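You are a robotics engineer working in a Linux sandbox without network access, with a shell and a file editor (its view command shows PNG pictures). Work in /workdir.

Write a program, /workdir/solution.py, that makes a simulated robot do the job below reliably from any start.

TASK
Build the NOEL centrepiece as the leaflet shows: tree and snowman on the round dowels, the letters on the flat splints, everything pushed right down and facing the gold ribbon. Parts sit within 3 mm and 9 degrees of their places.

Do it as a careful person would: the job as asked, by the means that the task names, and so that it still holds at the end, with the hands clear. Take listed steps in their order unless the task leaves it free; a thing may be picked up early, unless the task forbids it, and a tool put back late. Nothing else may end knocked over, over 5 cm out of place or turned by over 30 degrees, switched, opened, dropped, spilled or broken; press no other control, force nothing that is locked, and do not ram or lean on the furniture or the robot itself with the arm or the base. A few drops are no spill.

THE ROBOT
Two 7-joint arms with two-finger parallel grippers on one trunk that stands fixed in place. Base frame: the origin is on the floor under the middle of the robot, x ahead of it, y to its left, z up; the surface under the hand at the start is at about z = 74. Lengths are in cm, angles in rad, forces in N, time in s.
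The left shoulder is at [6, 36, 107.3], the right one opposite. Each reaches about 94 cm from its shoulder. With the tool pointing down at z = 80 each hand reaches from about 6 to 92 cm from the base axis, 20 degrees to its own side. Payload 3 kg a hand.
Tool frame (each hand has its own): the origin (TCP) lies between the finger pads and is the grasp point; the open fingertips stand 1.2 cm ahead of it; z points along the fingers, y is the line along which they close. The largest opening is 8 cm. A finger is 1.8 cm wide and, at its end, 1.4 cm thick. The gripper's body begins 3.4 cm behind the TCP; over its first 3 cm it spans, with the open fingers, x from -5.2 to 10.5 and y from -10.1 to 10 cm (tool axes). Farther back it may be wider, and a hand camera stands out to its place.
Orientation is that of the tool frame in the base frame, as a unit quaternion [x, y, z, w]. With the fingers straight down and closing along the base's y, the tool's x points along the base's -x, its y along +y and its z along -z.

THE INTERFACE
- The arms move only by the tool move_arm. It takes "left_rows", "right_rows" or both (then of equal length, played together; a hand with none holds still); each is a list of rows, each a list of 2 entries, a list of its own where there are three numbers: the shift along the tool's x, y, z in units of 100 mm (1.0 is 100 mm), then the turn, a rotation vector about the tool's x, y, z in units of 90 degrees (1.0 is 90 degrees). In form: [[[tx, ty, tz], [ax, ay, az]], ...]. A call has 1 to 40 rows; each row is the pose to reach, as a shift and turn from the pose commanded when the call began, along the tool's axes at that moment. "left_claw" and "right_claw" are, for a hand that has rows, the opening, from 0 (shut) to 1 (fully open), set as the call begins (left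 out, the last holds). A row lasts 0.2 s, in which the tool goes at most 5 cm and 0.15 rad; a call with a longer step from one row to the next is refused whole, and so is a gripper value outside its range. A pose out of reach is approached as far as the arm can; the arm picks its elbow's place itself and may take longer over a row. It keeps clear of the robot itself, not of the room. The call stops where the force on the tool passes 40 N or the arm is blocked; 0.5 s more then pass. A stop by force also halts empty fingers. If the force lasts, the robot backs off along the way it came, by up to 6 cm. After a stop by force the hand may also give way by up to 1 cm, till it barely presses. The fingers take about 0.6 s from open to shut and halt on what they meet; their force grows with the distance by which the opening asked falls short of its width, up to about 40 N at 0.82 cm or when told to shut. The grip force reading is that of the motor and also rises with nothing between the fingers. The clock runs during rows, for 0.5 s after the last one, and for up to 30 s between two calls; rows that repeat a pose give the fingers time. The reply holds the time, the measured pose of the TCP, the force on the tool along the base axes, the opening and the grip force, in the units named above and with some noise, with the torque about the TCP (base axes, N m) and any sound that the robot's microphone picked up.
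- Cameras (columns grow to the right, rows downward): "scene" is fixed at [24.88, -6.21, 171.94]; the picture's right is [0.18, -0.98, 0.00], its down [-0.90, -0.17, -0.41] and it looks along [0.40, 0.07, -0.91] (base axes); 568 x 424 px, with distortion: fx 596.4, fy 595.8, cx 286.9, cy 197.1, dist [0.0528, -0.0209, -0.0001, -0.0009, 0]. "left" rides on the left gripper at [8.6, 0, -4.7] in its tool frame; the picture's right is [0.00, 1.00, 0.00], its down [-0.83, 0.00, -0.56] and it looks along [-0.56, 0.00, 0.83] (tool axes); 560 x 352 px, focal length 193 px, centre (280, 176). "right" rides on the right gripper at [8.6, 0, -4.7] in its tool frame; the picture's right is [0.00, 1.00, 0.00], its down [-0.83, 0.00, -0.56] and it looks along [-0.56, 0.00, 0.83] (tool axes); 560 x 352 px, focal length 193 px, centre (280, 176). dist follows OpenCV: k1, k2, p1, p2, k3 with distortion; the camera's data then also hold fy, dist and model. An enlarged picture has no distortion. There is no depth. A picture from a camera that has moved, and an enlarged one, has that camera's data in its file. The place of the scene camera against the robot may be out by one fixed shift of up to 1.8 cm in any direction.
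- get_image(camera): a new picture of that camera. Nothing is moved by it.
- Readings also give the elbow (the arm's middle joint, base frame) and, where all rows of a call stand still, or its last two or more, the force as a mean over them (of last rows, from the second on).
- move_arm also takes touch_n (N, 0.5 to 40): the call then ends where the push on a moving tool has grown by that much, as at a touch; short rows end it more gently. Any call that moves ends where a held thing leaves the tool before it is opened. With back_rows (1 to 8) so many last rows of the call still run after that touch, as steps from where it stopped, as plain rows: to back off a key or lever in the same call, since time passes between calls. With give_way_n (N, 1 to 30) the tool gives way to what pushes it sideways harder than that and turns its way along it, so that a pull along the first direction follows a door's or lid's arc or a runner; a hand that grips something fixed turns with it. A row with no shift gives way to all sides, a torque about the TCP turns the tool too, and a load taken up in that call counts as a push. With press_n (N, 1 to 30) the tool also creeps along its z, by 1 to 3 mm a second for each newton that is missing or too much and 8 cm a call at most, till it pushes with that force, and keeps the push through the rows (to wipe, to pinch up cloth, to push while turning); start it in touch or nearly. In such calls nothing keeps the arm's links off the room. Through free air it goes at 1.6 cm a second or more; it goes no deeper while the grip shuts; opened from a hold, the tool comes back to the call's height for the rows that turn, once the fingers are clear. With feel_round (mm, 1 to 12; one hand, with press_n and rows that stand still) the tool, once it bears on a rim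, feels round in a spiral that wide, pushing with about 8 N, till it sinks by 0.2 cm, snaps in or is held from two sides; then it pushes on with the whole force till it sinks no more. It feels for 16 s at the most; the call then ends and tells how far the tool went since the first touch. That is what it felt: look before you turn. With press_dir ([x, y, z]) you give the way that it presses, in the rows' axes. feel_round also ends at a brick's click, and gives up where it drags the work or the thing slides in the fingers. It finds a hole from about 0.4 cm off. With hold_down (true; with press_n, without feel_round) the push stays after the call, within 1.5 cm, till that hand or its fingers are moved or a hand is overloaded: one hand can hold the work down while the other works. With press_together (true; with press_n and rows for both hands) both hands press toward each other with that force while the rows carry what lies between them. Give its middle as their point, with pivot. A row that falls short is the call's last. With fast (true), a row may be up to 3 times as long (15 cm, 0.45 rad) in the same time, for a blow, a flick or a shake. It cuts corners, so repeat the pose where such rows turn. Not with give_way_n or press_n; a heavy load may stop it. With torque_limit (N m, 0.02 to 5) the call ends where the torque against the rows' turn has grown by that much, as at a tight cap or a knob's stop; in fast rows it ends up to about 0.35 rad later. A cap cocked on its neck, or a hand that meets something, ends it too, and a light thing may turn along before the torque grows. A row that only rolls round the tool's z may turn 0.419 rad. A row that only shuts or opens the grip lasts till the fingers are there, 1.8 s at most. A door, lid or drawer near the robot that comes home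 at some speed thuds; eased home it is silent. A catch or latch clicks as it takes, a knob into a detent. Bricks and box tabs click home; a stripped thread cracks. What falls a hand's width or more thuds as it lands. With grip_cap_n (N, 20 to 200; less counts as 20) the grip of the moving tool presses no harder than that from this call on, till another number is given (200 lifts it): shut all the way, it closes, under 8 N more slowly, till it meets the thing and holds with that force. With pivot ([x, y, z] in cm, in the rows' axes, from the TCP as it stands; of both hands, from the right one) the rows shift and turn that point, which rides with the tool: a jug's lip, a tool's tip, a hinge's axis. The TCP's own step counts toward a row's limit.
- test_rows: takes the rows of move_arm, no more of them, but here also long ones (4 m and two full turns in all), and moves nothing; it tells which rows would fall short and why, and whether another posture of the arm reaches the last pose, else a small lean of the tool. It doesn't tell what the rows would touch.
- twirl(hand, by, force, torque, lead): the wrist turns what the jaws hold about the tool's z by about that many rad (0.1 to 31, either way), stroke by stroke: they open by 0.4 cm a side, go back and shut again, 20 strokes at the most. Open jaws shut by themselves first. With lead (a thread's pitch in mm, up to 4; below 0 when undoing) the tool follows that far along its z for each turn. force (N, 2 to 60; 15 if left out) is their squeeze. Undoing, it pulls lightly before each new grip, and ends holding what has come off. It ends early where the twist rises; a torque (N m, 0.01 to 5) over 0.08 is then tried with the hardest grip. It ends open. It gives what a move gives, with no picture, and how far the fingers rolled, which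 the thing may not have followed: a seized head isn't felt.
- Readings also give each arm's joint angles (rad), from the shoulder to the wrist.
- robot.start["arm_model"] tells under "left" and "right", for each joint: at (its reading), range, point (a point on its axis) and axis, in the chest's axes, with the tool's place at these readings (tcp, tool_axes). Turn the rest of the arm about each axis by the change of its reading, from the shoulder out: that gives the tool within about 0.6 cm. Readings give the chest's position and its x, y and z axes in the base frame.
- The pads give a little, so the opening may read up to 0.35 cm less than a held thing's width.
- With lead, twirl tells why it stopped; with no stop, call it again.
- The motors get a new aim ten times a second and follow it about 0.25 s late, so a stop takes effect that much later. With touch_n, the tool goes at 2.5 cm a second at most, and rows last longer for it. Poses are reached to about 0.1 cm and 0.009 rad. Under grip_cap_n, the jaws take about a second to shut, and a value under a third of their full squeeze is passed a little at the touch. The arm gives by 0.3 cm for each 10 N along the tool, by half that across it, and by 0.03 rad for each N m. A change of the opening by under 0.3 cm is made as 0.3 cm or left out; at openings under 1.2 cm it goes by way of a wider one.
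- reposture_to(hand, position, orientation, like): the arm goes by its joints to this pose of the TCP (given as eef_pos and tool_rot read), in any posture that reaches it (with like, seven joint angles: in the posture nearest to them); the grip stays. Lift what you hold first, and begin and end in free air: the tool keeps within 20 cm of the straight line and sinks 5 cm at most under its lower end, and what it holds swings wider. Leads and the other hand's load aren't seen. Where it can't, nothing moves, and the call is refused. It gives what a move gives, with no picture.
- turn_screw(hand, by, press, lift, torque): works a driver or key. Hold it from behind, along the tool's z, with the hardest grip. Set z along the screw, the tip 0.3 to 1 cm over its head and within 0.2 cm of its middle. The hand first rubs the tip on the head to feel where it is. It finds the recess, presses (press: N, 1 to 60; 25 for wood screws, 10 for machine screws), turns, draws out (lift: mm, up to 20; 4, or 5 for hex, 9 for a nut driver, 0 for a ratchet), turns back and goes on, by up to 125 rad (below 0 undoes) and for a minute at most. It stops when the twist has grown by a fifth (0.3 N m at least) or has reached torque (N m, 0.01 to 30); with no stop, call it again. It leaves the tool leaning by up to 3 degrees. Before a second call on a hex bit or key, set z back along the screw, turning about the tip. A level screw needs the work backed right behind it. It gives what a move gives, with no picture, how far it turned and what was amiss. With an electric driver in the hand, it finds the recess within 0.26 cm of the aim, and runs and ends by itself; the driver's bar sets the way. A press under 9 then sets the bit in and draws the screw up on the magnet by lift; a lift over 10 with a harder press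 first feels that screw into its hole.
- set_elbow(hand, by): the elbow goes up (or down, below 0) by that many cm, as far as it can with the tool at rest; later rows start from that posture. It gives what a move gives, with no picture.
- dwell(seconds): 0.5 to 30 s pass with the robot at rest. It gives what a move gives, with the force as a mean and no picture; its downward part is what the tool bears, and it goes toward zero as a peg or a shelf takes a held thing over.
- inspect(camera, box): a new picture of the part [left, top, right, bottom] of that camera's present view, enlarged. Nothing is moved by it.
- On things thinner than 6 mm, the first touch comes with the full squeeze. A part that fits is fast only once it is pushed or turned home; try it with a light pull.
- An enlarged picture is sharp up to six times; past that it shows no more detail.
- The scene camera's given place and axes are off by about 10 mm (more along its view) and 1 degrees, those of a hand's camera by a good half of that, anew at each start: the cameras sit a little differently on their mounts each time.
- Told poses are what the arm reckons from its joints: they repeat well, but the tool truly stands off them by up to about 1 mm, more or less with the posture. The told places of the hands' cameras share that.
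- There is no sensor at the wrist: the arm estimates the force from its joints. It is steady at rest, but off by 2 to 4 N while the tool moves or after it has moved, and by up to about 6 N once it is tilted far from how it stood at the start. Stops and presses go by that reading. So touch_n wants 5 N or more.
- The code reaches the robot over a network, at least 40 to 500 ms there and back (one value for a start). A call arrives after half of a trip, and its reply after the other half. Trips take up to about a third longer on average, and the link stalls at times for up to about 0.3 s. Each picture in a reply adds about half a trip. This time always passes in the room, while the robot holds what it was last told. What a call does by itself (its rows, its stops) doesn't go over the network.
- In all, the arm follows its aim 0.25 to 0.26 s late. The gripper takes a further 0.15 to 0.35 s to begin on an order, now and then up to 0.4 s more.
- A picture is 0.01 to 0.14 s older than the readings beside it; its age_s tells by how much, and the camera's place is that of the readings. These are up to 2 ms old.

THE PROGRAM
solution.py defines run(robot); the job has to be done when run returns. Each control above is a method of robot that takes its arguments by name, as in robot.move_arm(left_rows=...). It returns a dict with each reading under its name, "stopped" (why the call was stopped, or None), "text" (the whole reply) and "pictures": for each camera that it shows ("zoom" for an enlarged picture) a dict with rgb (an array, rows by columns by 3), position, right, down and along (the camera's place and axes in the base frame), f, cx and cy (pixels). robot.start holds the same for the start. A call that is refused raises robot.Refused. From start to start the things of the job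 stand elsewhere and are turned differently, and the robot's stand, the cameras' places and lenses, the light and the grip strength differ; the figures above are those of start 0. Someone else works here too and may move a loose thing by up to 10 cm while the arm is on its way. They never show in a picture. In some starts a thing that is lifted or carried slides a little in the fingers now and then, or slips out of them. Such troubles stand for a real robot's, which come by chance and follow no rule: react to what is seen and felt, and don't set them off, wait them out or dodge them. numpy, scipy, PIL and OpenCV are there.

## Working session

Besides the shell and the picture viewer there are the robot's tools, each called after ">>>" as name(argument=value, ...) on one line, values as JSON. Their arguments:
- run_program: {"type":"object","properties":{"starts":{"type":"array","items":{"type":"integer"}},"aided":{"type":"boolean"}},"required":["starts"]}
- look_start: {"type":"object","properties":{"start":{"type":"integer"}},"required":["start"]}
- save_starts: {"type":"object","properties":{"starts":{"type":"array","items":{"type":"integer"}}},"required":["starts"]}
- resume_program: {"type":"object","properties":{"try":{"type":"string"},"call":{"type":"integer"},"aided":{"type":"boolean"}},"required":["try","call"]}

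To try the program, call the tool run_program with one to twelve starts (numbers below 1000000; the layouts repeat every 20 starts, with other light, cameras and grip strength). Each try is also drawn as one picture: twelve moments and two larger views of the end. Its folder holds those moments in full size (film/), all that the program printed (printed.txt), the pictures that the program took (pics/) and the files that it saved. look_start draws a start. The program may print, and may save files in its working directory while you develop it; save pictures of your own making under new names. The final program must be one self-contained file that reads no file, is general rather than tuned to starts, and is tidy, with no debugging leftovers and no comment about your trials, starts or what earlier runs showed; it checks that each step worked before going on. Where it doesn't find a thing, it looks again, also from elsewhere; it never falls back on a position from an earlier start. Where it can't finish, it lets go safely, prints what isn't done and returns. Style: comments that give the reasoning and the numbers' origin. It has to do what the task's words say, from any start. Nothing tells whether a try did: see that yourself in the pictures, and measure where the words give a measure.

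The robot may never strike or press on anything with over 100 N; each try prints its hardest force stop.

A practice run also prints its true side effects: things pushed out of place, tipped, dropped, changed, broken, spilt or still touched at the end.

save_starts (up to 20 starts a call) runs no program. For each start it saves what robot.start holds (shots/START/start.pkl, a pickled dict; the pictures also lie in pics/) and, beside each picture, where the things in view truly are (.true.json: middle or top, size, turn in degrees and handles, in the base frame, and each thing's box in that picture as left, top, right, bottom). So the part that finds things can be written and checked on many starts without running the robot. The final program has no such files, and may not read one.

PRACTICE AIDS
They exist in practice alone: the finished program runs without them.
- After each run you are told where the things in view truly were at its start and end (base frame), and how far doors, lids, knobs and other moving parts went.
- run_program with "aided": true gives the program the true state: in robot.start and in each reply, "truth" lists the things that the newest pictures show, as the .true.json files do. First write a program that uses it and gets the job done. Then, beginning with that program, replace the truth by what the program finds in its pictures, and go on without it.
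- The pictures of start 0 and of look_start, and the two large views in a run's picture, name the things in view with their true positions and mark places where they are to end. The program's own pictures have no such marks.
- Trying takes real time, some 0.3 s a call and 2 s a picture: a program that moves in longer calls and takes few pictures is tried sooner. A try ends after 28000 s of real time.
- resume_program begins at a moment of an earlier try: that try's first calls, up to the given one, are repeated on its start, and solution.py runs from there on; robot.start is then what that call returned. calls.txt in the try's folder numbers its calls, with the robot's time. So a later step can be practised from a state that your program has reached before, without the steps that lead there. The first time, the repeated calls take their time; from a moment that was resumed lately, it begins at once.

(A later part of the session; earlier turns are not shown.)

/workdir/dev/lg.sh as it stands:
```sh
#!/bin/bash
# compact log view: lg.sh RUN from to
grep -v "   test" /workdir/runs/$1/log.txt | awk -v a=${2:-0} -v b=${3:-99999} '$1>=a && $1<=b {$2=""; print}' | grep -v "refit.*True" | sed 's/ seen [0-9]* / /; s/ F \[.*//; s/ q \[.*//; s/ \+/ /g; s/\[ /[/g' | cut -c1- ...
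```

>>> run_program(starts=[73,74,75,76,77,78,79,80])

```text
start 73: the program ran to its end; ended at 1871 s after 1064 calls; force stops 6, the hardest at 40 N; side effects: none; picture: runs/051_start73/film.png
truly, at the start (base frame, cm): round bamboo dowel middle [64.1, 23.9, 80.4], turned -90.0 degrees; round bamboo dowel middle [64.1, 20.0, 80.4], turned -90.0 degrees; flat bamboo splint middle [44.3, 26.8, 76.5], turned -90.0 degrees; flat bamboo splint middle [44.3, 24.2, 76.5], turned -90.0 degrees; flat bamboo splint middle [44.3, 21.6, 76.5], turned -90.0 degrees; flat bamboo splint middle [44.3, 19.0, 76.5], turned -90.0 degrees; largest green tree tier middle [55.8, 14.0, 75.9], turned -90.0 degrees; large green tree tier middle [37.5, 17.1, 75.6], turned 152.0 degrees; small green tree tier middle [49.9, 20.6, 75.9], turned -111.0 degrees; smallest green tree tier middle [60.8, -11.0, 75.9], turned 170.0 degrees; gold tree star middle [64.2, 12.0, 77.1], turned -90.0 degrees; snowman body middle [61.6, -16.9, 77.1], turned -154.0 degrees; snowman head middle [60.1, -37.6, 76.6], turned -92.0 degrees; black snowman hat middle [66.7, -36.0, 75.9], turned -94.0 degrees; red letter n middle [48.3, -40.1, 78.0], turned -42.0 degrees; red letter o middle [44.5, -29.0, 78.0], turned 24.0 degrees
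truly, at the end (base frame, cm): round bamboo dowel middle [64.8, -13.9, 80.3], turned 15.0 degrees; flat bamboo splint middle [44.3, 26.8, 76.5], turned -90.0 degrees; flat bamboo splint middle [44.3, 24.2, 76.5], turned -90.0 degrees; flat bamboo splint middle [44.3, 21.6, 76.5], turned -90.0 degrees; flat bamboo splint middle [44.3, 19.0, 76.5], turned -90.0 degrees; largest green tree tier middle [53.4, 2.2, 78.7], turned -90.0 degrees; large green tree tier middle [53.4, 2.2, 80.7], turned -102.0 degrees; small green tree tier middle [53.4, 2.2, 82.7], turned -160.0 degrees; smallest green tree tier middle [53.4, 2.2, 84.7], turned 134.0 degrees; gold tree star middle [53.4, 2.2, 87.9], turned -90.0 degrees; snowman body middle [64.8, -13.9, 77.1], turned 47.0 degrees; snowman head middle [60.1, -37.6, 76.6], turned -92.0 degrees; black snowman hat middle [66.7, -36.0, 75.9], turned -94.0 degrees; red letter n middle [48.3, -40.1, 78.0], turned -42.0 degrees; red letter o middle [44.5, -29.0, 78.0], turned 24.0 degrees; red letter e middle [42.0, -40.6, 78.0], turned 27.0 degrees
the body: it is not on its seat
the body: the hands can't meet
the body: the arm fell short
the body: stopped in row 3 (right hand): the force on the tool passed its limit at 40 N (the readings are from after the stop); the commanded pose is now the measured one
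the body: stopped in row 3 (right hand): the force on the tool passed its limit at 40 N (the readings are from after the stop); the commanded pose is now the measured one
the body: stopped in row 3 (right hand): the force on the tool passed its limit at 40 N (the readings are from after the stop); the commanded pose is now the measured one
the body: stopped in row 3 (right hand): the force on the tool passed its limit at 40 N (the readings are from after the stop); the commanded pose is now the measured one
the body: stopped in row 3 (right hand): the force on the tool passed its limit at 40 N (the readings are from after the stop); the commanded pose is now the measured one
the body: stopped in row 3 (right hand): the force on the tool passed its limit at 40 N (the readings are from after the stop); the commanded pose is now the measured one
Not done: the body, the head, the hat, the O's splint, the N's splint, the E's splint, the L's splint, the N, the L, the O, the E

start 74: the program ran to its end; ended at 2464 s after 1626 calls; force stops 2, the hardest at 40 N; side effects: none; picture: runs/051_start74/film.png
truly, at the start (base frame, cm): round bamboo dowel middle [59.1, 23.9, 80.4], turned -90.0 degrees; round bamboo dowel middle [59.3, 20.1, 80.4], turned -90.0 degrees; flat bamboo splint middle [39.3, 26.8, 76.5], turned -90.0 degrees; largest green tree tier middle [50.8, 14.0, 75.9], turned -90.0 degrees; large green tree tier middle [51.3, 29.8, 75.9], turned -5.0 degrees; small green tree tier middle [34.9, 33.9, 75.6], turned 168.0 degrees; smallest green tree tier middle [43.0, 17.1, 75.9], turned 124.0 degrees; gold tree star middle [59.2, 12.0, 77.1], turned -90.0 degrees; snowman body middle [56.9, -20.4, 77.1], turned 35.0 degrees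; snowman head middle [55.5, -30.5, 76.6], turned 100.0 degrees; black snowman hat middle [57.0, -40.7, 75.9], turned 121.0 degrees; red letter n middle [56.6, -35.5, 78.0], turned -6.0 degrees; red letter o middle [40.9, -23.6, 78.0], turned -177.0 degrees; red letter e middle [41.6, -36.7, 78.0], turned 56.0 degrees; red letter l middle [48.0, -26.2, 78.0], turned -43.0 degrees; centrepiece leaflet middle [78.9, -9.6, 87.3], turned -78.0 degrees
truly, at the end (base frame, cm): round bamboo dowel middle [55.5, -24.7, 76.0], turned -84.0 degrees; round bamboo dowel middle [48.4, 2.2, 81.0], turned -123.0 degrees; flat bamboo splint middle [39.3, 26.8, 76.5], turned -90.0 degrees; largest green tree tier middle [48.4, 2.2, 78.7], turned 169.0 degrees; large green tree tier middle [48.4, 2.2, 80.7], turned -39.0 degrees; small green tree tier middle [48.4, 2.2, 82.7], turned 100.0 degrees; smallest green tree tier middle [48.4, 2.2, 84.7], turned 64.0 degrees; gold tree star middle [48.4, 2.2, 87.9], turned -90.0 degrees; snowman body middle [48.3, -12.2, 79.9], turned -91.0 degrees; snowman head middle [60.3, -23.1, 77.2], turned 94.0 degrees; black snowman hat middle [57.0, -40.7, 75.9], turned 121.0 degrees; red letter n middle [56.6, -35.5, 78.0], turned -6.0 degrees; red letter o middle [40.9, -23.6, 78.0], turned -177.0 degrees; red letter e middle [41.6, -36.7, 78.0], turned 56.0 degrees; red letter l middle [48.0, -26.2, 78.0], turned -43.0 degrees
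the small tier: it has moved
the head: it is not on its seat
the head: the arm fell short
the head: the hands can't meet
the head: the hands can't meet
the head: the hands can't meet
the head: the hands can't meet
the head: the hands can't meet
the head: the hands can't meet
the head: the hands can't meet
the head: the hands can't meet
Not done: the head, the hat, the O's splint, the N's splint, the E's splint, the L's splint, the N, the L, the O, the E

start 75: the program ran to its end; ended at 2398 s after 1740 calls; force stops 3, the hardest at 50 N; side effects: none; picture: runs/051_start75/film.png
truly, at the start (base frame, cm): round bamboo dowel middle [59.1, 23.9, 80.4], turned -90.0 degrees; round bamboo dowel middle [59.3, 20.1, 80.4], turned -90.0 degrees; flat bamboo splint middle [39.3, 26.8, 76.5], turned -90.0 degrees; flat bamboo splint middle [39.3, 24.2, 76.5], turned -90.0 degrees; flat bamboo splint middle [39.3, 21.6, 76.5], turned -90.0 degrees; flat bamboo splint middle [39.3, 19.0, 76.5], turned -90.0 degrees; largest green tree tier middle [53.2, 18.2, 75.9], turned -155.0 degrees; large green tree tier middle [36.2, 32.6, 75.9], turned -103.0 degrees; small green tree tier middle [58.2, 31.9, 75.9], turned 52.0 degrees; smallest green tree tier middle [42.8, 18.8, 75.9], turned -93.0 degrees; gold tree star middle [59.2, 12.0, 77.1], turned -90.0 degrees; snowman body middle [57.1, -20.9, 77.1], turned 24.0 degrees; snowman head middle [51.7, -41.4, 76.6], turned 33.0 degrees; black snowman hat middle [64.6, -36.3, 75.7], turned 57.0 degrees; red letter n middle [49.8, -34.4, 78.0], turned -90.0 degrees; red letter o middle [44.0, -29.3, 78.0], turned -67.0 degrees
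truly, at the end (base frame, cm): round bamboo dowel middle [56.8, -23.9, 76.6], turned 175.0 degrees; flat bamboo splint middle [39.3, 26.8, 76.5], turned -90.0 degrees; flat bamboo splint middle [39.3, 24.2, 76.5], turned -90.0 degrees; flat bamboo splint middle [39.3, 21.6, 76.5], turned -90.0 degrees; flat bamboo splint middle [39.3, 19.0, 76.5], turned -90.0 degrees; largest green tree tier middle [48.5, 2.1, 78.7], turned 135.0 degrees; large green tree tier middle [48.5, 2.1, 80.7], turned 90.0 degrees; small green tree tier middle [48.5, 2.1, 82.7], turned 0.0 degrees; smallest green tree tier middle [48.5, 2.2, 84.7], turned 180.0 degrees; gold tree star middle [48.5, 2.2, 87.9], turned -90.0 degrees; snowman body middle [56.9, -21.6, 77.3], turned -17.0 degrees; snowman head middle [51.7, -41.4, 76.6], turned 33.0 degrees; black snowman hat middle [64.6, -36.3, 75.7], turned 57.0 degrees; red letter n middle [49.8, -34.4, 78.0], turned -90.0 degrees; red letter o middle [44.0, -29.3, 78.0], turned -67.0 degrees; red letter e middle [40.7, -39.1, 78.0], turned -94.0 degrees
the body: stopped in row 17 (right hand): the held thing left the tool; the commanded pose is now the measured one
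the body: it is not on its seat
the body: stopped in row 4 (right hand): the force on the tool passed its limit at 50 N (the readings are from after the stop); the commanded pose is now the measured one
the body: the fingers have no room
the body: it can't be made out in the hand
the body: the snowman's dowel is not in its place
the snowman's dowel: stopped in row 5 (left hand): the force on the tool changed by as much as was asked; the commanded pose now lies on the row's line, as far along as the tool got
the snowman's dowel: it has moved
the snowman's dowel: there is no room for a grip
the snowman's dowel: there is no room for a grip
the snowman's dowel: there is no room for a grip
the snowman's dowel: there is no room for a grip
the snowman's dowel: there is no room for a grip
the snowman's dowel: there is no room for a grip
the snowman's dowel: there is no room for a grip
the snowman's dowel: there is no room for a grip
the snowman's dowel: there is no room for a grip
Not done: the snowman's dowel, the body, the head, the hat, the O's splint, the N's splint, the E's splint, the L's splint, the N, the L, the O, the E

start 76: the program ran to its end; ended at 1390 s after 1308 calls; force stops 2, the hardest at 40 N; side effects: none; picture: runs/051_start76/film.png
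truly, at the start (base frame, cm): round bamboo dowel middle [64.1, 23.9, 80.4], turned -90.0 degrees; round bamboo dowel middle [64.1, 20.0, 80.4], turned -90.0 degrees; flat bamboo splint middle [44.3, 26.8, 76.5], turned -90.0 degrees; flat bamboo splint middle [44.3, 24.2, 76.5], turned -90.0 degrees; flat bamboo splint middle [44.3, 21.6, 76.5], turned -90.0 degrees; flat bamboo splint middle [44.3, 19.0, 76.5], turned -90.0 degrees; largest green tree tier middle [53.6, 17.9, 75.9], turned -1.0 degrees; large green tree tier middle [51.4, 28.0, 75.9], turned -5.0 degrees; small green tree tier middle [59.5, 32.2, 75.9], turned 141.0 degrees; smallest green tree tier middle [47.8, 13.8, 75.9], turned -90.0 degrees; gold tree star middle [64.2, 12.0, 77.1], turned -90.0 degrees; snowman body middle [61.7, -15.3, 77.1], turned 67.0 degrees; snowman head middle [61.7, -38.4, 76.6], turned 112.0 degrees; black snowman hat middle [50.4, -39.8, 75.9], turned -27.0 degrees; red letter n middle [55.2, -35.2, 78.0], turned 95.0 degrees; red letter o middle [46.3, -25.3, 78.0], turned -90.0 degrees
truly, at the end (base frame, cm): flat bamboo splint middle [47.2, -14.1, 77.2], turned 90.0 degrees; largest green tree tier middle [53.4, 2.2, 78.7], turned 16.0 degrees; large green tree tier middle [53.4, 2.2, 80.7], turned -13.0 degrees; small green tree tier middle [53.4, 2.1, 82.7], turned 116.0 degrees; smallest green tree tier middle [53.4, 2.1, 84.7], turned -74.0 degrees; gold tree star middle [53.4, 2.1, 87.9], turned -90.0 degrees; snowman body middle [53.4, -12.2, 79.9], turned -90.0 degrees; snowman head middle [52.9, -12.2, 83.9], turned -90.0 degrees; black snowman hat middle [53.4, -12.2, 86.7], turned -146.0 degrees; red letter n middle [47.3, 3.9, 80.8], turned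 -90.0 degrees; red letter o middle [47.2, -2.5, 80.8], turned -91.0 degrees; red letter e middle [47.3, -8.4, 80.8], turned -90.0 degrees; red letter l middle [47.3, -14.1, 80.8], turned -90.0 degrees
The centrepiece is built.

start 77: the program ran to its end; ended at 1381 s after 1298 calls; force stops 1, the hardest at 40 N; side effects: none; picture: runs/051_start77/film.png
truly, at the start (base frame, cm): round bamboo dowel middle [59.1, 28.9, 80.4], turned -90.0 degrees; round bamboo dowel middle [59.1, 25.0, 80.4], turned -90.0 degrees; largest green tree tier middle [50.8, 19.0, 75.9], turned -90.0 degrees; large green tree tier middle [54.2, 26.0, 75.9], turned 86.0 degrees; small green tree tier middle [33.2, 32.3, 75.7], turned -131.0 degrees; smallest green tree tier middle [42.8, 18.8, 75.9], turned -90.0 degrees; gold tree star middle [46.0, 24.7, 77.1], turned -171.0 degrees; snowman body middle [71.9, -30.0, 76.2], turned -129.0 degrees; snowman head middle [58.7, -24.5, 76.6], turned -90.0 degrees; black snowman hat middle [62.6, -36.6, 75.9], turned 79.0 degrees; red letter n middle [46.9, -34.8, 78.0], turned 30.0 degrees; red letter o middle [38.1, -21.7, 78.0], turned -13.0 degrees; red letter e middle [38.8, -30.2, 78.0], turned 20.0 degrees; red letter l middle [48.2, -24.1, 78.0], turned -118.0 degrees; centrepiece leaflet middle [78.4, 0.4, 87.3], turned -89.0 degrees; white foam plinth middle [45.8, 0.0, 76.3], turned -90.0 degrees
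truly, at the end (base frame, cm): flat bamboo splint middle [42.2, 10.6, 77.2], turned -90.0 degrees; flat bamboo splint middle [42.3, -9.1, 77.2], turned 90.0 degrees; largest green tree tier middle [48.4, 7.1, 78.7], turned -110.0 degrees; large green tree tier middle [48.4, 7.1, 80.7], turned 25.0 degrees; small green tree tier middle [48.4, 7.1, 82.7], turned 129.0 degrees; smallest green tree tier middle [48.4, 7.1, 84.7], turned -76.0 degrees; gold tree star middle [48.4, 7.1, 87.9], turned 90.0 degrees; snowman body middle [48.5, -7.2, 79.9], turned -90.0 degrees; snowman head middle [47.9, -7.2, 83.9], turned -90.0 degrees; black snowman hat middle [48.5, -7.2, 86.7], turned 112.0 degrees; red letter n middle [42.2, 8.8, 80.8], turned -90.0 degrees; red letter o middle [42.3, 2.5, 80.8], turned -90.0 degrees; red letter e middle [42.2, -3.5, 80.8], turned -90.0 degrees; red letter l middle [42.3, -9.2, 80.8], turned -90.0 degrees
The centrepiece is built.

start 78: the program ran to its end; ended at 1577 s after 1386 calls; force stops 0; side effects: none; picture: runs/051_start78/film.png
truly, at the start (base frame, cm): round bamboo dowel middle [59.1, 23.9, 80.4], turned -90.0 degrees; round bamboo dowel middle [59.1, 20.0, 80.4], turned -90.0 degrees; largest green tree tier middle [50.8, 14.0, 75.9], turned -90.0 degrees; large green tree tier middle [45.3, 23.1, 75.9], turned 180.0 degrees; small green tree tier middle [33.2, 30.7, 75.7], turned -88.0 degrees; smallest green tree tier middle [42.8, 13.8, 75.9], turned -90.0 degrees; gold tree star middle [59.2, 12.0, 77.1], turned -90.0 degrees; snowman body middle [57.6, -18.1, 77.1], turned -165.0 degrees; snowman head middle [61.8, -30.7, 76.6], turned -173.0 degrees; black snowman hat middle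 [62.1, -36.9, 75.9], turned 167.0 degrees; red letter n middle [51.4, -34.4, 78.0], turned 173.0 degrees; red letter o middle [44.5, -27.9, 78.0], turned -12.0 degrees; red letter e middle [44.3, -41.2, 78.0], turned -127.0 degrees; red letter l middle [53.0, -25.1, 78.0], turned -143.0 degrees; centrepiece leaflet middle [77.4, -9.3, 87.3], turned -96.0 degrees; white foam plinth middle [45.8, -5.0, 76.3], turned -90.0 degrees
truly, at the end (base frame, cm): flat bamboo splint middle [42.3, -8.4, 77.2], turned -91.0 degrees; flat bamboo splint middle [42.3, -14.0, 77.2], turned -90.0 degrees; largest green tree tier middle [48.4, 2.3, 78.7], turned -99.0 degrees; large green tree tier middle [48.4, 2.3, 80.7], turned 134.0 degrees; small green tree tier middle [48.3, 2.3, 82.7], turned 165.0 degrees; smallest green tree tier middle [48.3, 2.3, 84.7], turned -89.0 degrees; gold tree star middle [48.3, 2.3, 87.9], turned -89.0 degrees; snowman body middle [48.5, -12.2, 79.9], turned -90.0 degrees; snowman head middle [47.9, -12.2, 83.9], turned -90.0 degrees; black snowman hat middle [48.5, -12.2, 86.7], turned 96.0 degrees; red letter n middle [42.3, 3.9, 80.8], turned -89.0 degrees; red letter o middle [42.2, -2.4, 80.8], turned 90.0 degrees; red letter e middle [42.3, -8.4, 80.8], turned -90.0 degrees; red letter l middle [42.2, -14.1, 80.8], turned -90.0 degrees
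the hat: it has moved
The centrepiece is built.

start 79: the program ran to its end; ended at 2083 s after 1557 calls; force stops 0; side effects: none; picture: runs/051_start79/film.png
truly, at the start (base frame, cm): round bamboo dowel middle [54.1, 28.9, 80.4], turned -90.0 degrees; round bamboo dowel middle [54.3, 25.1, 80.4], turned -90.0 degrees; largest green tree tier middle [45.8, 19.0, 75.9], turned -90.0 degrees; large green tree tier middle [39.4, 34.0, 75.9], turned 70.0 degrees; small green tree tier middle [27.8, 28.3, 75.6], turned 137.0 degrees; smallest green tree tier middle [37.7, 21.4, 75.9], turned -124.0 degrees; gold tree star middle [54.2, 17.0, 77.1], turned -90.0 degrees; snowman body middle [52.2, -11.5, 77.1], turned 28.0 degrees; snowman head middle [59.0, -34.7, 76.6], turned 33.0 degrees; black snowman hat middle [31.6, -30.2, 75.9], turned 177.0 degrees; red letter n middle [41.3, -31.1, 78.0], turned -134.0 degrees; red letter o middle [36.1, -23.3, 78.0], turned 174.0 degrees; red letter e middle [32.1, -36.3, 78.0], turned -104.0 degrees; red letter l middle [42.3, -21.7, 78.0], turned 126.0 degrees; centrepiece leaflet middle [72.4, -6.3, 87.3], turned -87.0 degrees; white foam plinth middle [40.8, 0.0, 76.3], turned -90.0 degrees
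truly, at the end (base frame, cm): largest green tree tier middle [43.4, 7.1, 78.7], turned -115.0 degrees; large green tree tier middle [43.4, 7.1, 80.7], turned 2.0 degrees; small green tree tier middle [43.4, 7.1, 82.7], turned 30.0 degrees; smallest green tree tier middle [43.4, 7.1, 84.7], turned -135.0 degrees; gold tree star middle [43.4, 7.1, 87.9], turned -90.0 degrees; snowman body middle [43.4, -7.2, 79.9], turned -90.0 degrees; snowman head middle [42.9, -7.2, 83.9], turned -90.0 degrees; black snowman hat middle [43.4, -7.2, 86.7], turned 166.0 degrees; red letter n middle [37.2, 8.8, 80.8], turned -90.0 degrees; red letter o middle [37.3, 2.5, 80.8], turned 90.0 degrees; red letter e middle [37.3, -3.5, 80.8], turned -90.0 degrees; red letter l middle [37.2, -9.2, 80.8], turned -90.0 degrees
the L: it is not in the hand
The centrepiece is built.

start 80: the program ran to its end; ended at 1797 s after 1383 calls; force stops 0; side effects: none; picture: runs/051_start80/film.png
truly, at the start (base frame, cm): round bamboo dowel middle [74.1, 23.9, 80.4], turned -90.0 degrees; round bamboo dowel middle [74.3, 20.1, 80.4], turned -90.0 degrees; flat bamboo splint middle [54.3, 26.8, 76.5], turned -90.0 degrees; flat bamboo splint middle [54.3, 24.2, 76.5], turned -90.0 degrees; flat bamboo splint middle [54.3, 21.6, 76.5], turned -90.0 degrees; flat bamboo splint middle [54.3, 19.0, 76.5], turned -90.0 degrees; largest green tree tier middle [65.8, 14.0, 75.9], turned -90.0 degrees; large green tree tier middle [48.1, 20.3, 75.7], turned 165.0 degrees; small green tree tier middle [68.3, 23.6, 75.9], turned 31.0 degrees; smallest green tree tier middle [60.3, 19.5, 75.9], turned -107.0 degrees; gold tree star middle [74.2, 12.0, 77.1], turned -90.0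 degrees; snowman body middle [74.2, -21.5, 77.1], turned -90.0 degrees; snowman head middle [67.8, -34.6, 76.6], turned 95.0 degrees; black snowman hat middle [63.3, -42.0, 75.9], turned 147.0 degrees; red letter n middle [60.4, -30.0, 78.0], turned 110.0 degrees; red letter o middle [56.3, -25.3, 78.0], turned -90.0 degrees
truly, at the end (base frame, cm): flat bamboo splint middle [57.2, -14.1, 77.2], turned -90.0 degrees; flat bamboo splint middle [57.2, 5.7, 77.2], turned -90.0 degrees; largest green tree tier middle [63.4, 2.2, 78.7], turned -99.0 degrees; large green tree tier middle [63.4, 2.2, 80.7], turned 107.0 degrees; small green tree tier middle [63.4, 2.2, 82.7], turned -12.0 degrees; smallest green tree tier middle [63.4, 2.2, 84.7], turned -132.0 degrees; gold tree star middle [63.4, 2.2, 87.9], turned -87.0 degrees; snowman body middle [63.4, -12.2, 79.9], turned -90.0 degrees; snowman head middle [62.9, -12.2, 83.9], turned -90.0 degrees; black snowman hat middle [63.4, -12.2, 86.7], turned 131.0 degrees; red letter n middle [57.3, 3.9, 80.8], turned -90.0 degrees; red letter o middle [57.2, -2.4, 80.8], turned -90.0 degrees; red letter e middle [57.2, -8.4, 80.8], turned -90.0 degrees; red letter l middle [57.2, -14.1, 80.8], turned -90.0 degrees
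the O: it is not in the hand
The centrepiece is built.
```

```bash
cd /workdir/dev; ./lg.sh 051_start73 | awk '/BUILD 7 /{f=1} f' | cut -c1-200 | head -64; echo; ./lg.sh 051_start74 | awk '/BUILD 8 /{f=1} f' | grep -v "hand w" | cut -c1-200 | head -44;  grep -h -B3 -A2 "40 N" ../runs/051_start7[67]/log.txt | cut -c1-200
```

```text
461 == BUILD 7 the body
464 untwist left [-0.12 -0.64 -0.29 2.26 -0.17 1.5 -0.34]
476 study the body (array([61.6, -17. , 77.1]), 'up', array([0., -0., 1.]), 'yaw -64') [65] sc 0.79 d [0.02 0.01 0.08] r [0.2 -0.3 0. ] n1
476 FLIPPED the body [-0. -0. -1.]
479 untwist right [-0.12 -0.64 -0.29 2.26 -0.17 1.5 -0.34]
480 PICK the body right cost 0.46 w 5.0 open 6.4 at [-0. -0. 2.2] from [61.6 -17. 77.1] yaw 21 to [61.6 -17. 79.4] yaw 21 lean [-1. -3.] rise 0.00
488 STOP row 3 (right hand): the held thing left the tool [] [61.53, -16.82, 77.4] [1.0, -2.2, -0.8]
493 close 4.00 True 3.86 1.8
494 hand w 3.86 N 1.8 rel [-0.12 0.02 0. ] [-0. 1.1 -0.3] [68] sc 0.77 n 1 z 77.43
497 hand w 3.86 N 1.7 rel [-0.12 0.02 0.01] [0. 1. -0.2] [69] sc 0.94 n 1 z 80.44
500 hand w 3.86 N 1.6 rel [-0.14 0.02 0.02] [-0. -0.4 0.4] [70] sc 0.73 n 78 z 105.96
504 hand w 3.86 N 1.9 rel [-0.14 0.02 0.02] [0.1 0.4 -0.1] [71] sc 0.89 n 1 z 104.93
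505 PRESENT the body left cost 0.92 w 5.0 open 6.2 at [-0. -0. 2.2] from [61.6 -17. 77.1] yaw -0 to [53.4 -12.2 77.6] yaw -0 lean [-0. -12.] rise 3.19 giver z [0.39 0.92 -0.01] tak
513 close 3.99 True 4.06 2.7
516 withdraw right [(4.05, 1.5, array([0.2, -1.1, -0.1])), (5.64, 0.1, array([-0.5, -2.2, -1.9]))]
523 hand w 4.05 N 2.2 rel [-0.08 0.03 0.13] [-0.6 -6.4 -7.5] [72] sc 0.65 n 78 z 105.98
523 PUT AWAY
529 hand w 4.05 N 1.8 rel [-0.11 0.04 0.16] [-1.1 -6.8 -7.8] [73] sc 0.74 n 1 z 81.92
531 let go w 4.06 3.2
549 study the body (array([64.7, -4. , 77.2]), 'up', array([-0. , 0.01, -1. ]), 'yaw 93') [74] sc 0.87 d [-0.15 0.08 0.08] r [0.3 4.3 1. ] n1
549 FLIPPED the body [0. -0.01 1. ]
550 PICK the body right cost 1.39 w 5.0 open 6.4 at [-0. -0. 2.2] from [64.7 -4. 77.2] yaw -2 to [53.4 -12.2 77.6] yaw 45 lean [0. -0.] rise 3.22
558 STOP row 4 (right hand): the held thing left the tool [] [64.7, -3.86, 77.51] [-0.2, -0.4, -1.4]
565 close 4.00 True 4.01 1.8
566 hand w 4.01 N 1.8 rel [-0.01 0. 0.13] [-0. 0.7 12.8] [77] sc 0.65 n 78 z 77.58
569 hand w 4.01 N 1.4 rel [-0.02 0. 0.13] [-0.1 0.6 12.2] [78] sc 0.78 n 78 z 80.52
578 sight [0.07 -0.02 0.02] [79] sc 0.97 d [0.02 -0.09 0.04] r [0.1 -0.2 -0.2] n1
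581 hand w 4.01 N 2.1 rel [-0.03 0. 0.15] [-0.1 1.5 12.2] [80] sc 0.77 n 78 z 93.08
583 hand w 4.01 N 1.8 rel [-0.03 -0. 0.15] [-0.1 1.8 27.6] [81] sc 0.77 n 78 z 90.32
587 hand w 4.06 N 3.9 rel [-0.07 0. -0.03] [-0.1 1.6 28. ] [82] sc 0.72 n 3 z 88.57
587 sink 0.55 True foot [-0.03 0.07 0.15]
591 let go w 4.67 0.1
616 examine the body (array([0.05, -0.07, 0.06]), 'yaw 14.4 tilt 179.5') [83] sc 0.81 seen 149
616 MISHAP examine it is not on its seat
616 MISHAP step it is not on its seat
623 untwist right [-0.12 -0.64 -0.29 2.26 -0.17 1.5 -0.34]
635 study the body (array([53.4, -12.3, 79.9]), 'up', array([-0., -0., -1.]), 'yaw -113') [84] sc 0.81 d [0. -0.03 -0.02] r [-0.2 0.2 -1. ] n1
638 untwist right [-0.12 -0.64 -0.28 2.27 -0.17 1.5 -0.34]
639 planned in 19
639 PICK the body left cost 3.10 w 5.0 open 6.4 at [-0.3 0.1 2. ] from [53.4 -12.3 79.9] yaw -120 to [53.4 -12.3 82.2] yaw -120 lean [33. -29.] rise 0.00
653 close 4.00 True 4.17 6.5
654 hand w 4.17 N 6.5 rel [0.04 0. -0.01] [0.2 0.4 1.7] [87] sc 0.73 n 1 z 80.29
664 close 4.15 True 4.28 4.1
665 hand w 4.28 N 4.1 rel [-0.3 -0.07 0.31] [0.2 1.4 2.8] [89] sc 0.61 n 78 z 80.29
675 close 4.30 True 4.37 3.8
676 hand w 4.37 N 3.8 rel [-0.57 -0.1 0.61] [-0.1 0.4 1.2] [91] sc 0.58 n 78 z 80.29
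681 STOP row 4 (left hand): the held thing left the tool [] [53.16, -12.63, 80.39] [0.5, -2.0, 0.5]
686 close 4.45 True 4.45 2.4
687 hand w 4.45 N 2.4 rel [0.01 0.1 0.02] [0. -1. 1.] [93] sc 0.60 n 78 z 80.30
690 hand w 4.45 N 2.3 rel [0.05 -0.04 -0.01] [0.3 -0.9 3. ] [94] sc 0.54 n 78 z 90.68
693 hand w 4.45 N 2.5 rel [0.03 -0.07 -0.01] [0.8 -1.3 3.6] [95] sc 0.50 n 78 z 105.95
693 MISHAP present the hands can't meet
693 MISHAP hand_over the hands can't meet
693 MISHAP step the hands can't meet
694 PUT AWAY
700 hand w 4.45 N 2.2 rel [0.04 -0.05 0. ] [0.6 -0.7 3.3] [96] sc 0.53 n 78 z 84.67
702 let go w 4.45 2.0
747 find: missing [] found [('the body', [65.9, 0.6, 77.2], 89)] cpu 2
747 study the body (array([65.9, 0.6, 77.2]), 'up', array([-0.97, -0.26, 0.01]), 'yaw -121')
747 planned in 31
747 DRAG the body [65.87 0.63 77.23]
750 untwist right [-0.12 -0.64 -0.28 2.26 -0.17 1.5 -0.34]
755 STOP row 16 (left hand): the force on the tool changed by as much as was asked [] [65.87, 0.66, 80.8] [0.1, -1.6, 0.4]
757 dragged to [65.88 2.62 82.78]

588 == BUILD 8 the head
600 study the head (array([55.3, -30.5, 76.7]), 'up', array([0., 0., 1.]), 'yaw -170') [79] sc 0.86 d [-0. -0. 0.06] r [1.7 2.7 -0.4] n1
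600 FLIPPED the head [-0. 0. -1.]
601 PICK the head right cost 1.48 w 3.9 open 5.3 at [0.1 0.1 1.4] from [55.3 -30.5 76.7] yaw 137 to [54.8 -30.6 78.4] yaw 137 lean [-11. -13.] rise 0.00
609 STOP row 4 (right hand): the held thing left the tool [] [54.78, -30.48, 77.28] [0.8, 0.5, -1.4]
614 close 2.90 True 2.85 2.6
626 PRESENT the head left cost 0.63 w 3.9 open 5.1 at [-0. -0. 1.8] from [55.3 -30.5 76.7] yaw -45 to [48.3 -12.2 82.2] yaw -45 lean [0. -0.] rise 0.00 giver z [-0.01 0.98 -0.22] t
635 close 2.90 True 3.03 8.0
636 STOP row 1 (left hand): the held thing left the tool [] [54.02, 0.05, 105.11] [-1.3, 1.7, 1.3]
638 withdraw right [(2.97, 5.4, array([1.9, 0.8, 3.8])), (4.47, 0.4, array([-1.3, 1.5, 0.9]))]
645 untwist left [-0.41 -0.19 0.6 2.28 0.12 1.03 0.11]
646 PUT AWAY
654 let go w 2.91 2.7
661 untwist left [-0.12 -0.63 -0.28 2.26 -0.16 1.5 -0.34]
673 study the head (array([59.9, -11.1, 76.7]), 'up', array([0.02, 0.01, -1. ]), 'yaw 46') [88] sc 0.87 d [0.08 -0.09 0.08] r [-5.3 -1. 3.2] n1
673 FLIPPED the head [-0.02 -0.01 1. ]
674 PICK the head right cost 0.85 w 3.9 open 5.3 at [-0. -0. 1.8] from [59.9 -11.1 76.7] yaw 180 to [48.3 -12.2 82.2] yaw -0 lean [0. -0.] rise 0.00
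692 close 2.90 True 2.94 1.2
705 sight [-0.03 0.08 0.05] [93] sc 0.98 d [-0.04 -0. 0.06] r [0. -0.1 -0.1] n1
714 sink 0.55 True foot [0.25 0.04 0.11]
718 let go w 3.63 1.3
743 examine the head (array([-0.01, 0.02, 0.06]), 'yaw 125.0 tilt 178.9') [97] sc 0.89 seen 124
743 MISHAP examine it is not on its seat
743 MISHAP step it is not on its seat
759 study the head (array([47.9, -12.2, 84. ]), 'up', array([-0.02, 0. , -1. ]), 'yaw 167') [98] sc 0.90 d [0.03 -0.01 -0.01] r [0.1 1.1 -0.2] n1
760 PICK the head right cost 0.37 w 3.9 open 5.3 at [-0. -0. 1.8] from [47.9 -12.2 84. ] yaw 137 to [48.4 -12.2 85.7] yaw 137 lean [7. -1.] rise 0.00
773 close 2.90 True 3.12 11.8
785 close 3.05 True 3.21 8.1
796 close 3.20 True 3.3 4.4
802 STOP row 4 (right hand): the held thing left the tool [] [48.33, -12.21, 84.23] [0.3, 1.8, -1.6]
807 close 3.35 True 3.36 2.9
819 PRESENT the head left cost 0.82 w 3.9 open 5.1 at [-0. -0. 1.8] from [47.8 -12.1 84. ] yaw -45 to [48.3 -12.2 82.2] yaw -45 lean [-17. -17.] rise 0.00 giver z [0.38 0.9 -0.22] 
821 STOP row 6 (right hand): the held thing left the tool [] [54.38, 2.02, 105.34] [2.0, 1.0, 4.7]
828 close 2.90 True 3.15 15.1
831 withdraw right [(3.03, 9.6, array([1.3, 2.1, 2.3])), (4.44, 0.1, array([-0.6, 1.7, 0.8]))]
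838 PUT AWAY
846 let go w 3.0 7.1
888 find: missing [] found [('the head', [61.4, -7.0, 77.1], 89)] cpu 2
888 study the head (array([61.4, -7. , 77.1]), 'up', array([1. , -0.03, 0.01]), 'yaw 43')
888 planned in 19
888 DRAG the head [61.35 -7.03 77.06]
894 STOP row 7 (right hand): the force on the tool passed its limit at 40 N (the readings are from after the stop) [] [61.39, -6.18, 79.24] [0.9, 1.0, 0.7]
895 dragged to [61.36 -6.19 82.22]
919 find: missing [] found [('the head', [61.5, -7.0, 77.1], 94)] cpu 2
 649   713 PICK the hat right cost 1.65 w 2.2 open 3.6 at [0.  0.  1.7] from [ 50.4 -39.7  75.8] yaw 175 to [ 53.3 -12.1  85.6] yaw 75 lean [ 0. -0.] rise 0.00 q [ 0.52  0.17 -0.01  2.27 -0.01  0.71  
 653   723    refit the hat True [91] sc 0.88 seen 19 d [-0.05 -0.    0.09] r [-0.  -0.3 -0.4] n1
 656   728    refit the hat True [92] sc 0.91 seen 27 d [-0.04  0.02  0.03] r [0.  0.8 1. ] n1
 657   730    STOP row 3 (right hand): the force on the tool passed its limit at 40 N (the readings are from after the stop) [] [50.46, -39.74, 77.11] [-1.0, 1.2, 5.0]
 659   732    close 0.00 True 1.35 17.9
 660   732    hand w 1.35 N 17.9 rel [-0.16 -0.02  0.34] [-0.6 -1.2  0. ] [93] sc 0.89 seen 20 n 1 z 77.17 F [-1.3  1.6  6.6]
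--
 902   979 PICK the N right cost 1.65 w 2.0 open 3.4 at [0.  0.  5.6] from [ 55.2 -35.1  77.9] yaw -86 to [47.2  5.7 77.6] yaw 90 lean [-24.   0.] rise 0.00 q [ 0.08 -0.68 -0.42  2.26 -0.26  1.52 -0.2
 906   984    refit the N True [137] sc 0.99 seen 20 d [ 0.04 -0.05  0.06] r [ 0.2 -0.1  0. ] n1
 909   988    refit the N True [138] sc 0.98 seen 19 d [-0.02 -0.    0.02] r [-0.  0.  0.] n1
 910   989    STOP row 2 (right hand): the force on the tool passed its limit at 40 N (the readings are from after the stop) [] [55.38, -37.08, 80.74] [-0.7, 2.5, 4.0]
 918   998    close 1.85 True 1.89 2.3
 919   998    hand w 1.89 N 2.3 rel [-0.07  0.02  0.  ] [-0.  0. -0.] [139] sc 0.98 seen 15 n 1 z 80.80 F [0.  2.5 2.4]
```

```bash
cd /workdir/dev; cat src/f_plan.py; sed -n 268,293p src/g_job.py
```

```text
# ---------------------------------------------------------------- choosing a grip

# Start and goal are the part's poses. The hand opens to `opening`, and lets go `rise` over the goal.
# A plan whose goal is its start only takes the part up, to pass it to the other hand.
Plan = namedtuple("Plan", "cost arm part grip opening start goal rise")
TOUCH, GAP = 0.25, 0.18  # the hand keeps at least this far from things: sideways, and over them
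LET_GO = 0.3  # how far each finger opens past a part to let it go
STAND_OFF = 18  # a hand that has drawn back so far is clear of the other one, however that is turned
MEETING = (54, 0, 105)  # between the shoulders, and half a palm's length over the finished tree


def crowding(relief, points):
    """A cost for coming close to things."""
    return sum(cost for berth, cost in ((0.5, 1.0), (0.75, 0.4), (1.25, 0.2)) if relief.rise(points, berth) > 0)


def trail(points, step):
    """Points of a hand, with where they are as it comes or leaves along its fingers."""
    return np.vstack([points - EZ * step * k for k in range(3)])


def by_cost(plans):
    return sorted((plan for plan in plans if plan.cost < np.inf), key=lambda plan: plan.cost)


class Planner:
    """Weighs the ways to take one part from one pose to another."""

    def __init__(self, bench, arms, part, *without):
        self.bench, self.arms, self.part = bench, arms, part
        self.around = bench.relief(part, *without)
        self.hands, self.releases, self.seatings = {}, {}, {}

    def hand(self, tool, *openings):
        if openings not in self.hands:
            self.hands[openings] = hand_points(*openings)
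        return apply(tool, self.hands[openings])

    def has_room(self, tool, grip, opening, itself, margin=1.0):
        """Whether the hand can get round the part and close, with a share of its usual margins."""
        points, closed = self.hand(tool, opening), self.hand(tool, grip.width)
        return max(self.around.rise(points, margin * TOUCH), self.around.rise(closed, 0), itself.rise(points, 0)) < -margin * GAP

    def grasps(self, start, grips):
        """A plan to take the part up from a pose, for each arm and each of the grips that has room."""
        itself, found = Relief([(self.part.shape, start)], 0), []
        for grip in grips:
            tool, options = start @ grip.tool, []
            for room, cost in ((0.7, 0), (0.4, 0.5)) if -tool[2, 2] > np.cos(STEEPEST) else ():
                opening = min(grip.width + 2 * room, FULL_OPENING)
                if self.has_room(tool, grip, opening, itself):
                    options.append((grip.cost + cost + crowding(self.around, self.hand(tool, opening)), opening))
            if options:
                cost, opening = min(options)
                found += [Plan(cost + arm.strain(tool), arm, self.part, grip, opening, start, start, 0) for arm in self.arms]
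        return by_cost(found)

    def release(self, arm, tool, grip, slide):
        """The cost of letting go with the tool at a pose, and how far it has to stay above that."""
        key = (np.round(tool, 2) + 0.0).tobytes(), grip.width, slide
        if key not in self.releases:
            points = self.hand(tool, grip.width, grip.width + 2 * LET_GO)
            rise = max(self.around.rise(points, TOUCH) + GAP, 0)
            cost = 0.1 * rise + crowding(self.around, points + EZ * (rise + GAP)) if rise <= slide else np.inf
            self.releases[key] = {other: (cost + other.strain(shifted(tool, EZ * rise)), rise) for other in self.arms}
        return self.releases[key][arm]

    def plans(self, grasps, goals, slide=0.0):
        """The ways from any of the grasps to any of the goals, the best first."""
        found = []
        for plan, goal in itertools.product(grasps, goals):
            if -(goal @ plan.grip.tool)[2, 2] > np.cos(STEEPEST):
                cost, rise = self.release(plan.arm, goal @ plan.grip.tool, plan.grip, slide)
                found.append(plan._replace(cost=plan.cost + cost, goal=goal, rise=rise))
        return by_cost(found)

    def seating(self, grasps):
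        return self.plans(grasps, self.part.turns(self.bench.seat(self.part)), self.part.slide)

    def to_seat(self, start):
        return self.seating(self.grasps(start, self.part.grips))

    def free_spots(self, count=4):
        """Points on the board with the most room round them, near ones first, 5 cm apart or more."""
        bench = self.bench
        cells = apply(bench.frame, np.mgrid[-8:15:1.0, -34:35:1.0, BOARD_TOP:0:9].reshape(3, -1).T)
        vacant = np.uint8(self.around.grown[0] < cells[0, 2] + 0.1)
        room = cv2.distanceTransform(vacant, cv2.DIST_L2, 5)[tuple(self.around.cells(cells).T)] * Relief.CELL
        merit = np.minimum(room, 7) - 0.1 * np.linalg.norm(cells - self.part.place(), axis=1)
        spots = []
        for k in np.argsort(-merit):
            if room[k] > 4 and len(spots) < count and all(np.linalg.norm(cells[k] - spot) >= 5 for spot in spots):
                spots.append(cells[k])
        return spots

    def stood_on(self, spot):
        """The part standing on a spot, in eight turns."""
        return [self.part.shape.set_on(spot, axes) for axes in turns_about_z(np.eye(3), 8)]

    # ------------------------------------------------------------ where no grip has room

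    def ways_out(self):
        """(cost, shift) for the straight ways on which the part can slide, those that end in the open first."""
        points, found = apply(self.part.pose, self.part.shape.skin), []
        ground = points[:, 2].min()
        for way in lathe([(1, 0)], 16):
            for length in range(1, 3 if self.part.ball else 7):  # a ball would roll out from under the fingers
                moved = points + way * length
                # The table may end a few cm past the board.
                here, there = (self.bench.off_board(p.mean(0)) for p in (points, moved))
                if self.around.rise(moved, 0) > 0.3 or there > max(here, 2.5):
                    break
                tight = sum(self.around.heights(moved, berth).max() > ground + 0.4 for berth in (1, 2, 3))
                falls = self.around.heights(moved).min() < ground - 0.4
                found.append((tight + 1.5 * falls + 0.1 * abs(length - 3), way * length))
        return sorted(found, key=lambda entry: entry[0])

    def touches(self):
        """(cost, arm, tool pose) for the ways to set the shut fingertips on the part, over its weight if they can."""
        itself, found = Relief([(self.part.shape, self.part.pose)], 0), []
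        weight = apply(self.part.pose, self.part.shape.skin.mean(0))
        sole = np.mgrid[-0.6:0.7:0.2, -1.2:1.3:0.2, 1.2:2].reshape(3, -1).T  # the fingers' ends, less a rim of 3 mm
        for shift, yaw, lean in itertools.product(np.mgrid[-1.2:1.3:0.6, -1.2:1.3:0.6, :1].reshape(3, -1).T, ALL_ROUND[::2],
                                                  (0 * EX, *lathe([(0.3, 0)], 4))):
            tool = tool_pose(weight + shift, yaw, lean)
            tool = shifted(tool, EZ * itself.rise(self.hand(tool, 0), 0))
            points = apply(tool, sole)
            bearing = points[points[:, 2] - itself.heights(points) < 0.15]
            if len(bearing) and self.around.rise(self.hand(tool, 0), TOUCH) < 0:
                cost = np.linalg.norm((bearing.mean(0) - weight)[:2]) + 2 / len(bearing) + crowding(self.around, self.hand(tool, 0) + EZ * GAP)
                found += [(cost + arm.strain(tool), arm, tool) for arm in self.arms]
        return sorted((entry for entry in found if entry[0] < np.inf), key=lambda entry: entry[0])

    def sweeps(self, tool, shift):
        """Whether the shut hand has room all along a shift."""
        return all(self.around.rise(self.hand(tool, 0) + share * shift, TOUCH) < 0 for share in np.linspace(0, 1, 5))

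    def drags(self):
        """(arm, tool pose, shift) for the ways to drag the part under the fingertips, the best first."""
        pairs = itertools.product(self.ways_out(), self.touches()[:40])
        for (_, shift), (_, arm, tool) in sorted(pairs, key=lambda pair: pair[0][0] + pair[1][0]):
            if self.sweeps(tool, shift):
                yield arm, tool, shift

    def pushes(self):
        """The same for the ways to push it from behind, in line with its weight and 5 mm over its ground."""
        itself, points = Relief([(self.part.shape, self.part.pose)], 0), apply(self.part.pose, self.part.shape.skin)
        tools = [tool_pose(points.mean(0), yaw, lean) for lean in (0 * EX, *lathe([(0.4, 0)], 4)) for yaw in ALL_ROUND[::3]]
        tools = [shifted(tool, EZ * (points[:, 2].min() + 0.5 - self.hand(tool, 0)[:, 2].min())) for tool in tools]
        for (_, shift), tool in itertools.product(self.ways_out(), tools):
            starts = (shifted(tool, -back * unit(shift)) for back in np.arange(2, 7, 0.25))
            start = next((start for start in starts if itself.rise(self.hand(start, 0), TOUCH) < 0), None)
            if start is not None and self.sweeps(start, shift + 2 * TOUCH * unit(shift)):
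                yield min(self.arms, key=lambda arm: arm.strain(start)), start, shift + 2 * TOUCH * unit(shift)

    # ------------------------------------------------------------ from hand to hand

    def takers(self, giver, grip, held, margin):
        """Plans by which the other hand can take the part out of a grip and seat it, the best first."""
        part, taker = self.part, next(arm for arm in self.arms if arm is not giver)
        if taker not in self.seatings:
            plans = self.seating([Plan(g.cost, taker, part, g, g.width + 1.2, None, None, 0) for g in part.grips])
            self.seatings[taker] = by_cost({id(plan.grip): plan for plan in reversed(plans)}.values())
        fingers = KDTree(trail(finger_points(grip.shut or grip.width, grip.width + 2 * LET_GO), 1.5))
        body = KDTree(trail(HAND_SKIN, 3))
        for plan in self.seatings[taker]:
            tool = held @ plan.grip.tool
            if tool[2, 2] < 0.2:  # the hands come from sides that are about a right angle apart, or more
                tips = apply(tool, trail(finger_points(plan.opening, plan.grip.shut or plan.grip.width), 1.5))
                # Each tool stands 1 mm off its reading, and 0.01 rad, which tells at the palms' ends.
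                if not any(np.isfinite(tree.query(points, distance_upper_bound=berth + margin)[0]).any() for tree, points, berth in (
                        (fingers, tips, 0.25), (body, tips, 0.5), (fingers, apply(tool, HAND_SKIN), 0.5),
                        (body, apply(tool, trail(HAND_SKIN, 3)), 0.6))):
                    if part.shape.distance(apply(plan.grip.tool, trail(hand_points(plan.opening), 1.5))).min() > 0.15:
                        yield plan

    def meetings(self, giver, grip, held, margin=0.0):
        """(cost, the giver's tool pose, the taker's plan) for the ways to meet, the easiest first.
        Each hand points towards the other, so that the arms don't cross."""
        found = []
        for plan in itertools.islice(self.takers(giver, grip, held, margin), 8):
            for lean, bearing, yaw in itertools.product(np.arange(0.3, 1.6, 0.21), (0, 0.4), ALL_ROUND):
                mine = tool_pose(MEETING, yaw, turn(EZ * bearing * giver.side) @ EX * -lean * giver.side)
                theirs = mine @ held @ plan.grip.tool
                if theirs[1, 2] * giver.side > 0.25 and theirs[0, 2] > -0.2:
                    strain = sum(arm.strain(tool @ pose(EZ * -back), 1.6, 0.9)
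                                 for arm, tool in ((giver, mine), (plan.arm, theirs)) for back in (0, STAND_OFF))
                    found.append((plan.cost + 0.15 * strain, mine, plan))
        return sorted((entry for entry in found if entry[0] < np.inf), key=lambda entry: entry[0])

    def relays(self):
        """Plans to take a fallen part up so that the other hand can get at it, the best first."""
        part = self.part
        starts = [part.pose] if part.stances else [part.pose, part.end_for_end(part.pose)]
        plans = by_cost(plan for start in starts if part.fallen() for plan in self.grasps(start, part.spares))
        for margin, plan in itertools.product((0.3, 0), plans[:60]):  # the part may shift as the jaws close
            if self.meetings(plan.arm, plan.grip, inverse(plan.grip.tool), margin):
                yield plan
        for plan in plans:
            arm, part = plan.arm, plan.part
            grasp, release = plan.start @ plan.grip.tool, shifted(plan.goal @ plan.grip.tool, EZ * plan.rise)
            if plan.cost > limit or len(tried) == 15:
                break
            if any(other is arm and gap(grasp, a)[1] + gap(release, b)[1] < 0.2 for other, a, b in tried):
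                continue
            tried.append((arm, grasp, release))
            self.call(arm)
            load, hover = Load(part, plan.grip, inverse(plan.grip.tool)), shifted(release, EZ * (part.depth + 4 - plan.rise))
            if arm.reaches(*self.over(arm, shifted(grasp, EZ * HOVER)), grasp,
                           *self.route(arm, grasp, hover, load, self.bench.relief(part)), release):
                return plan
        return None

    def detour(self, planner, limit):
        """A plan that stands a part elsewhere, from where it can be seated."""
        part = planner.part
        grasps = planner.grasps(part.pose, part.grips + (part.spares if part.fallen() else []))
        for spot in planner.free_spots():
            firsts = filter(None, (planner.plans(grasps, [goal]) for goal in planner.stood_on(spot)))
            legs = [(first, planner.to_seat(first[0].goal)) for first in firsts]
            for first, second in sorted(filter(all, legs), key=lambda leg: leg[0][0].cost + 2 * leg[1][0].cost)[:3]:
                plan = first[0].cost < limit and self.feasible(second, limit) and self.feasible(first, limit)
                if plan:
                    return plan
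```

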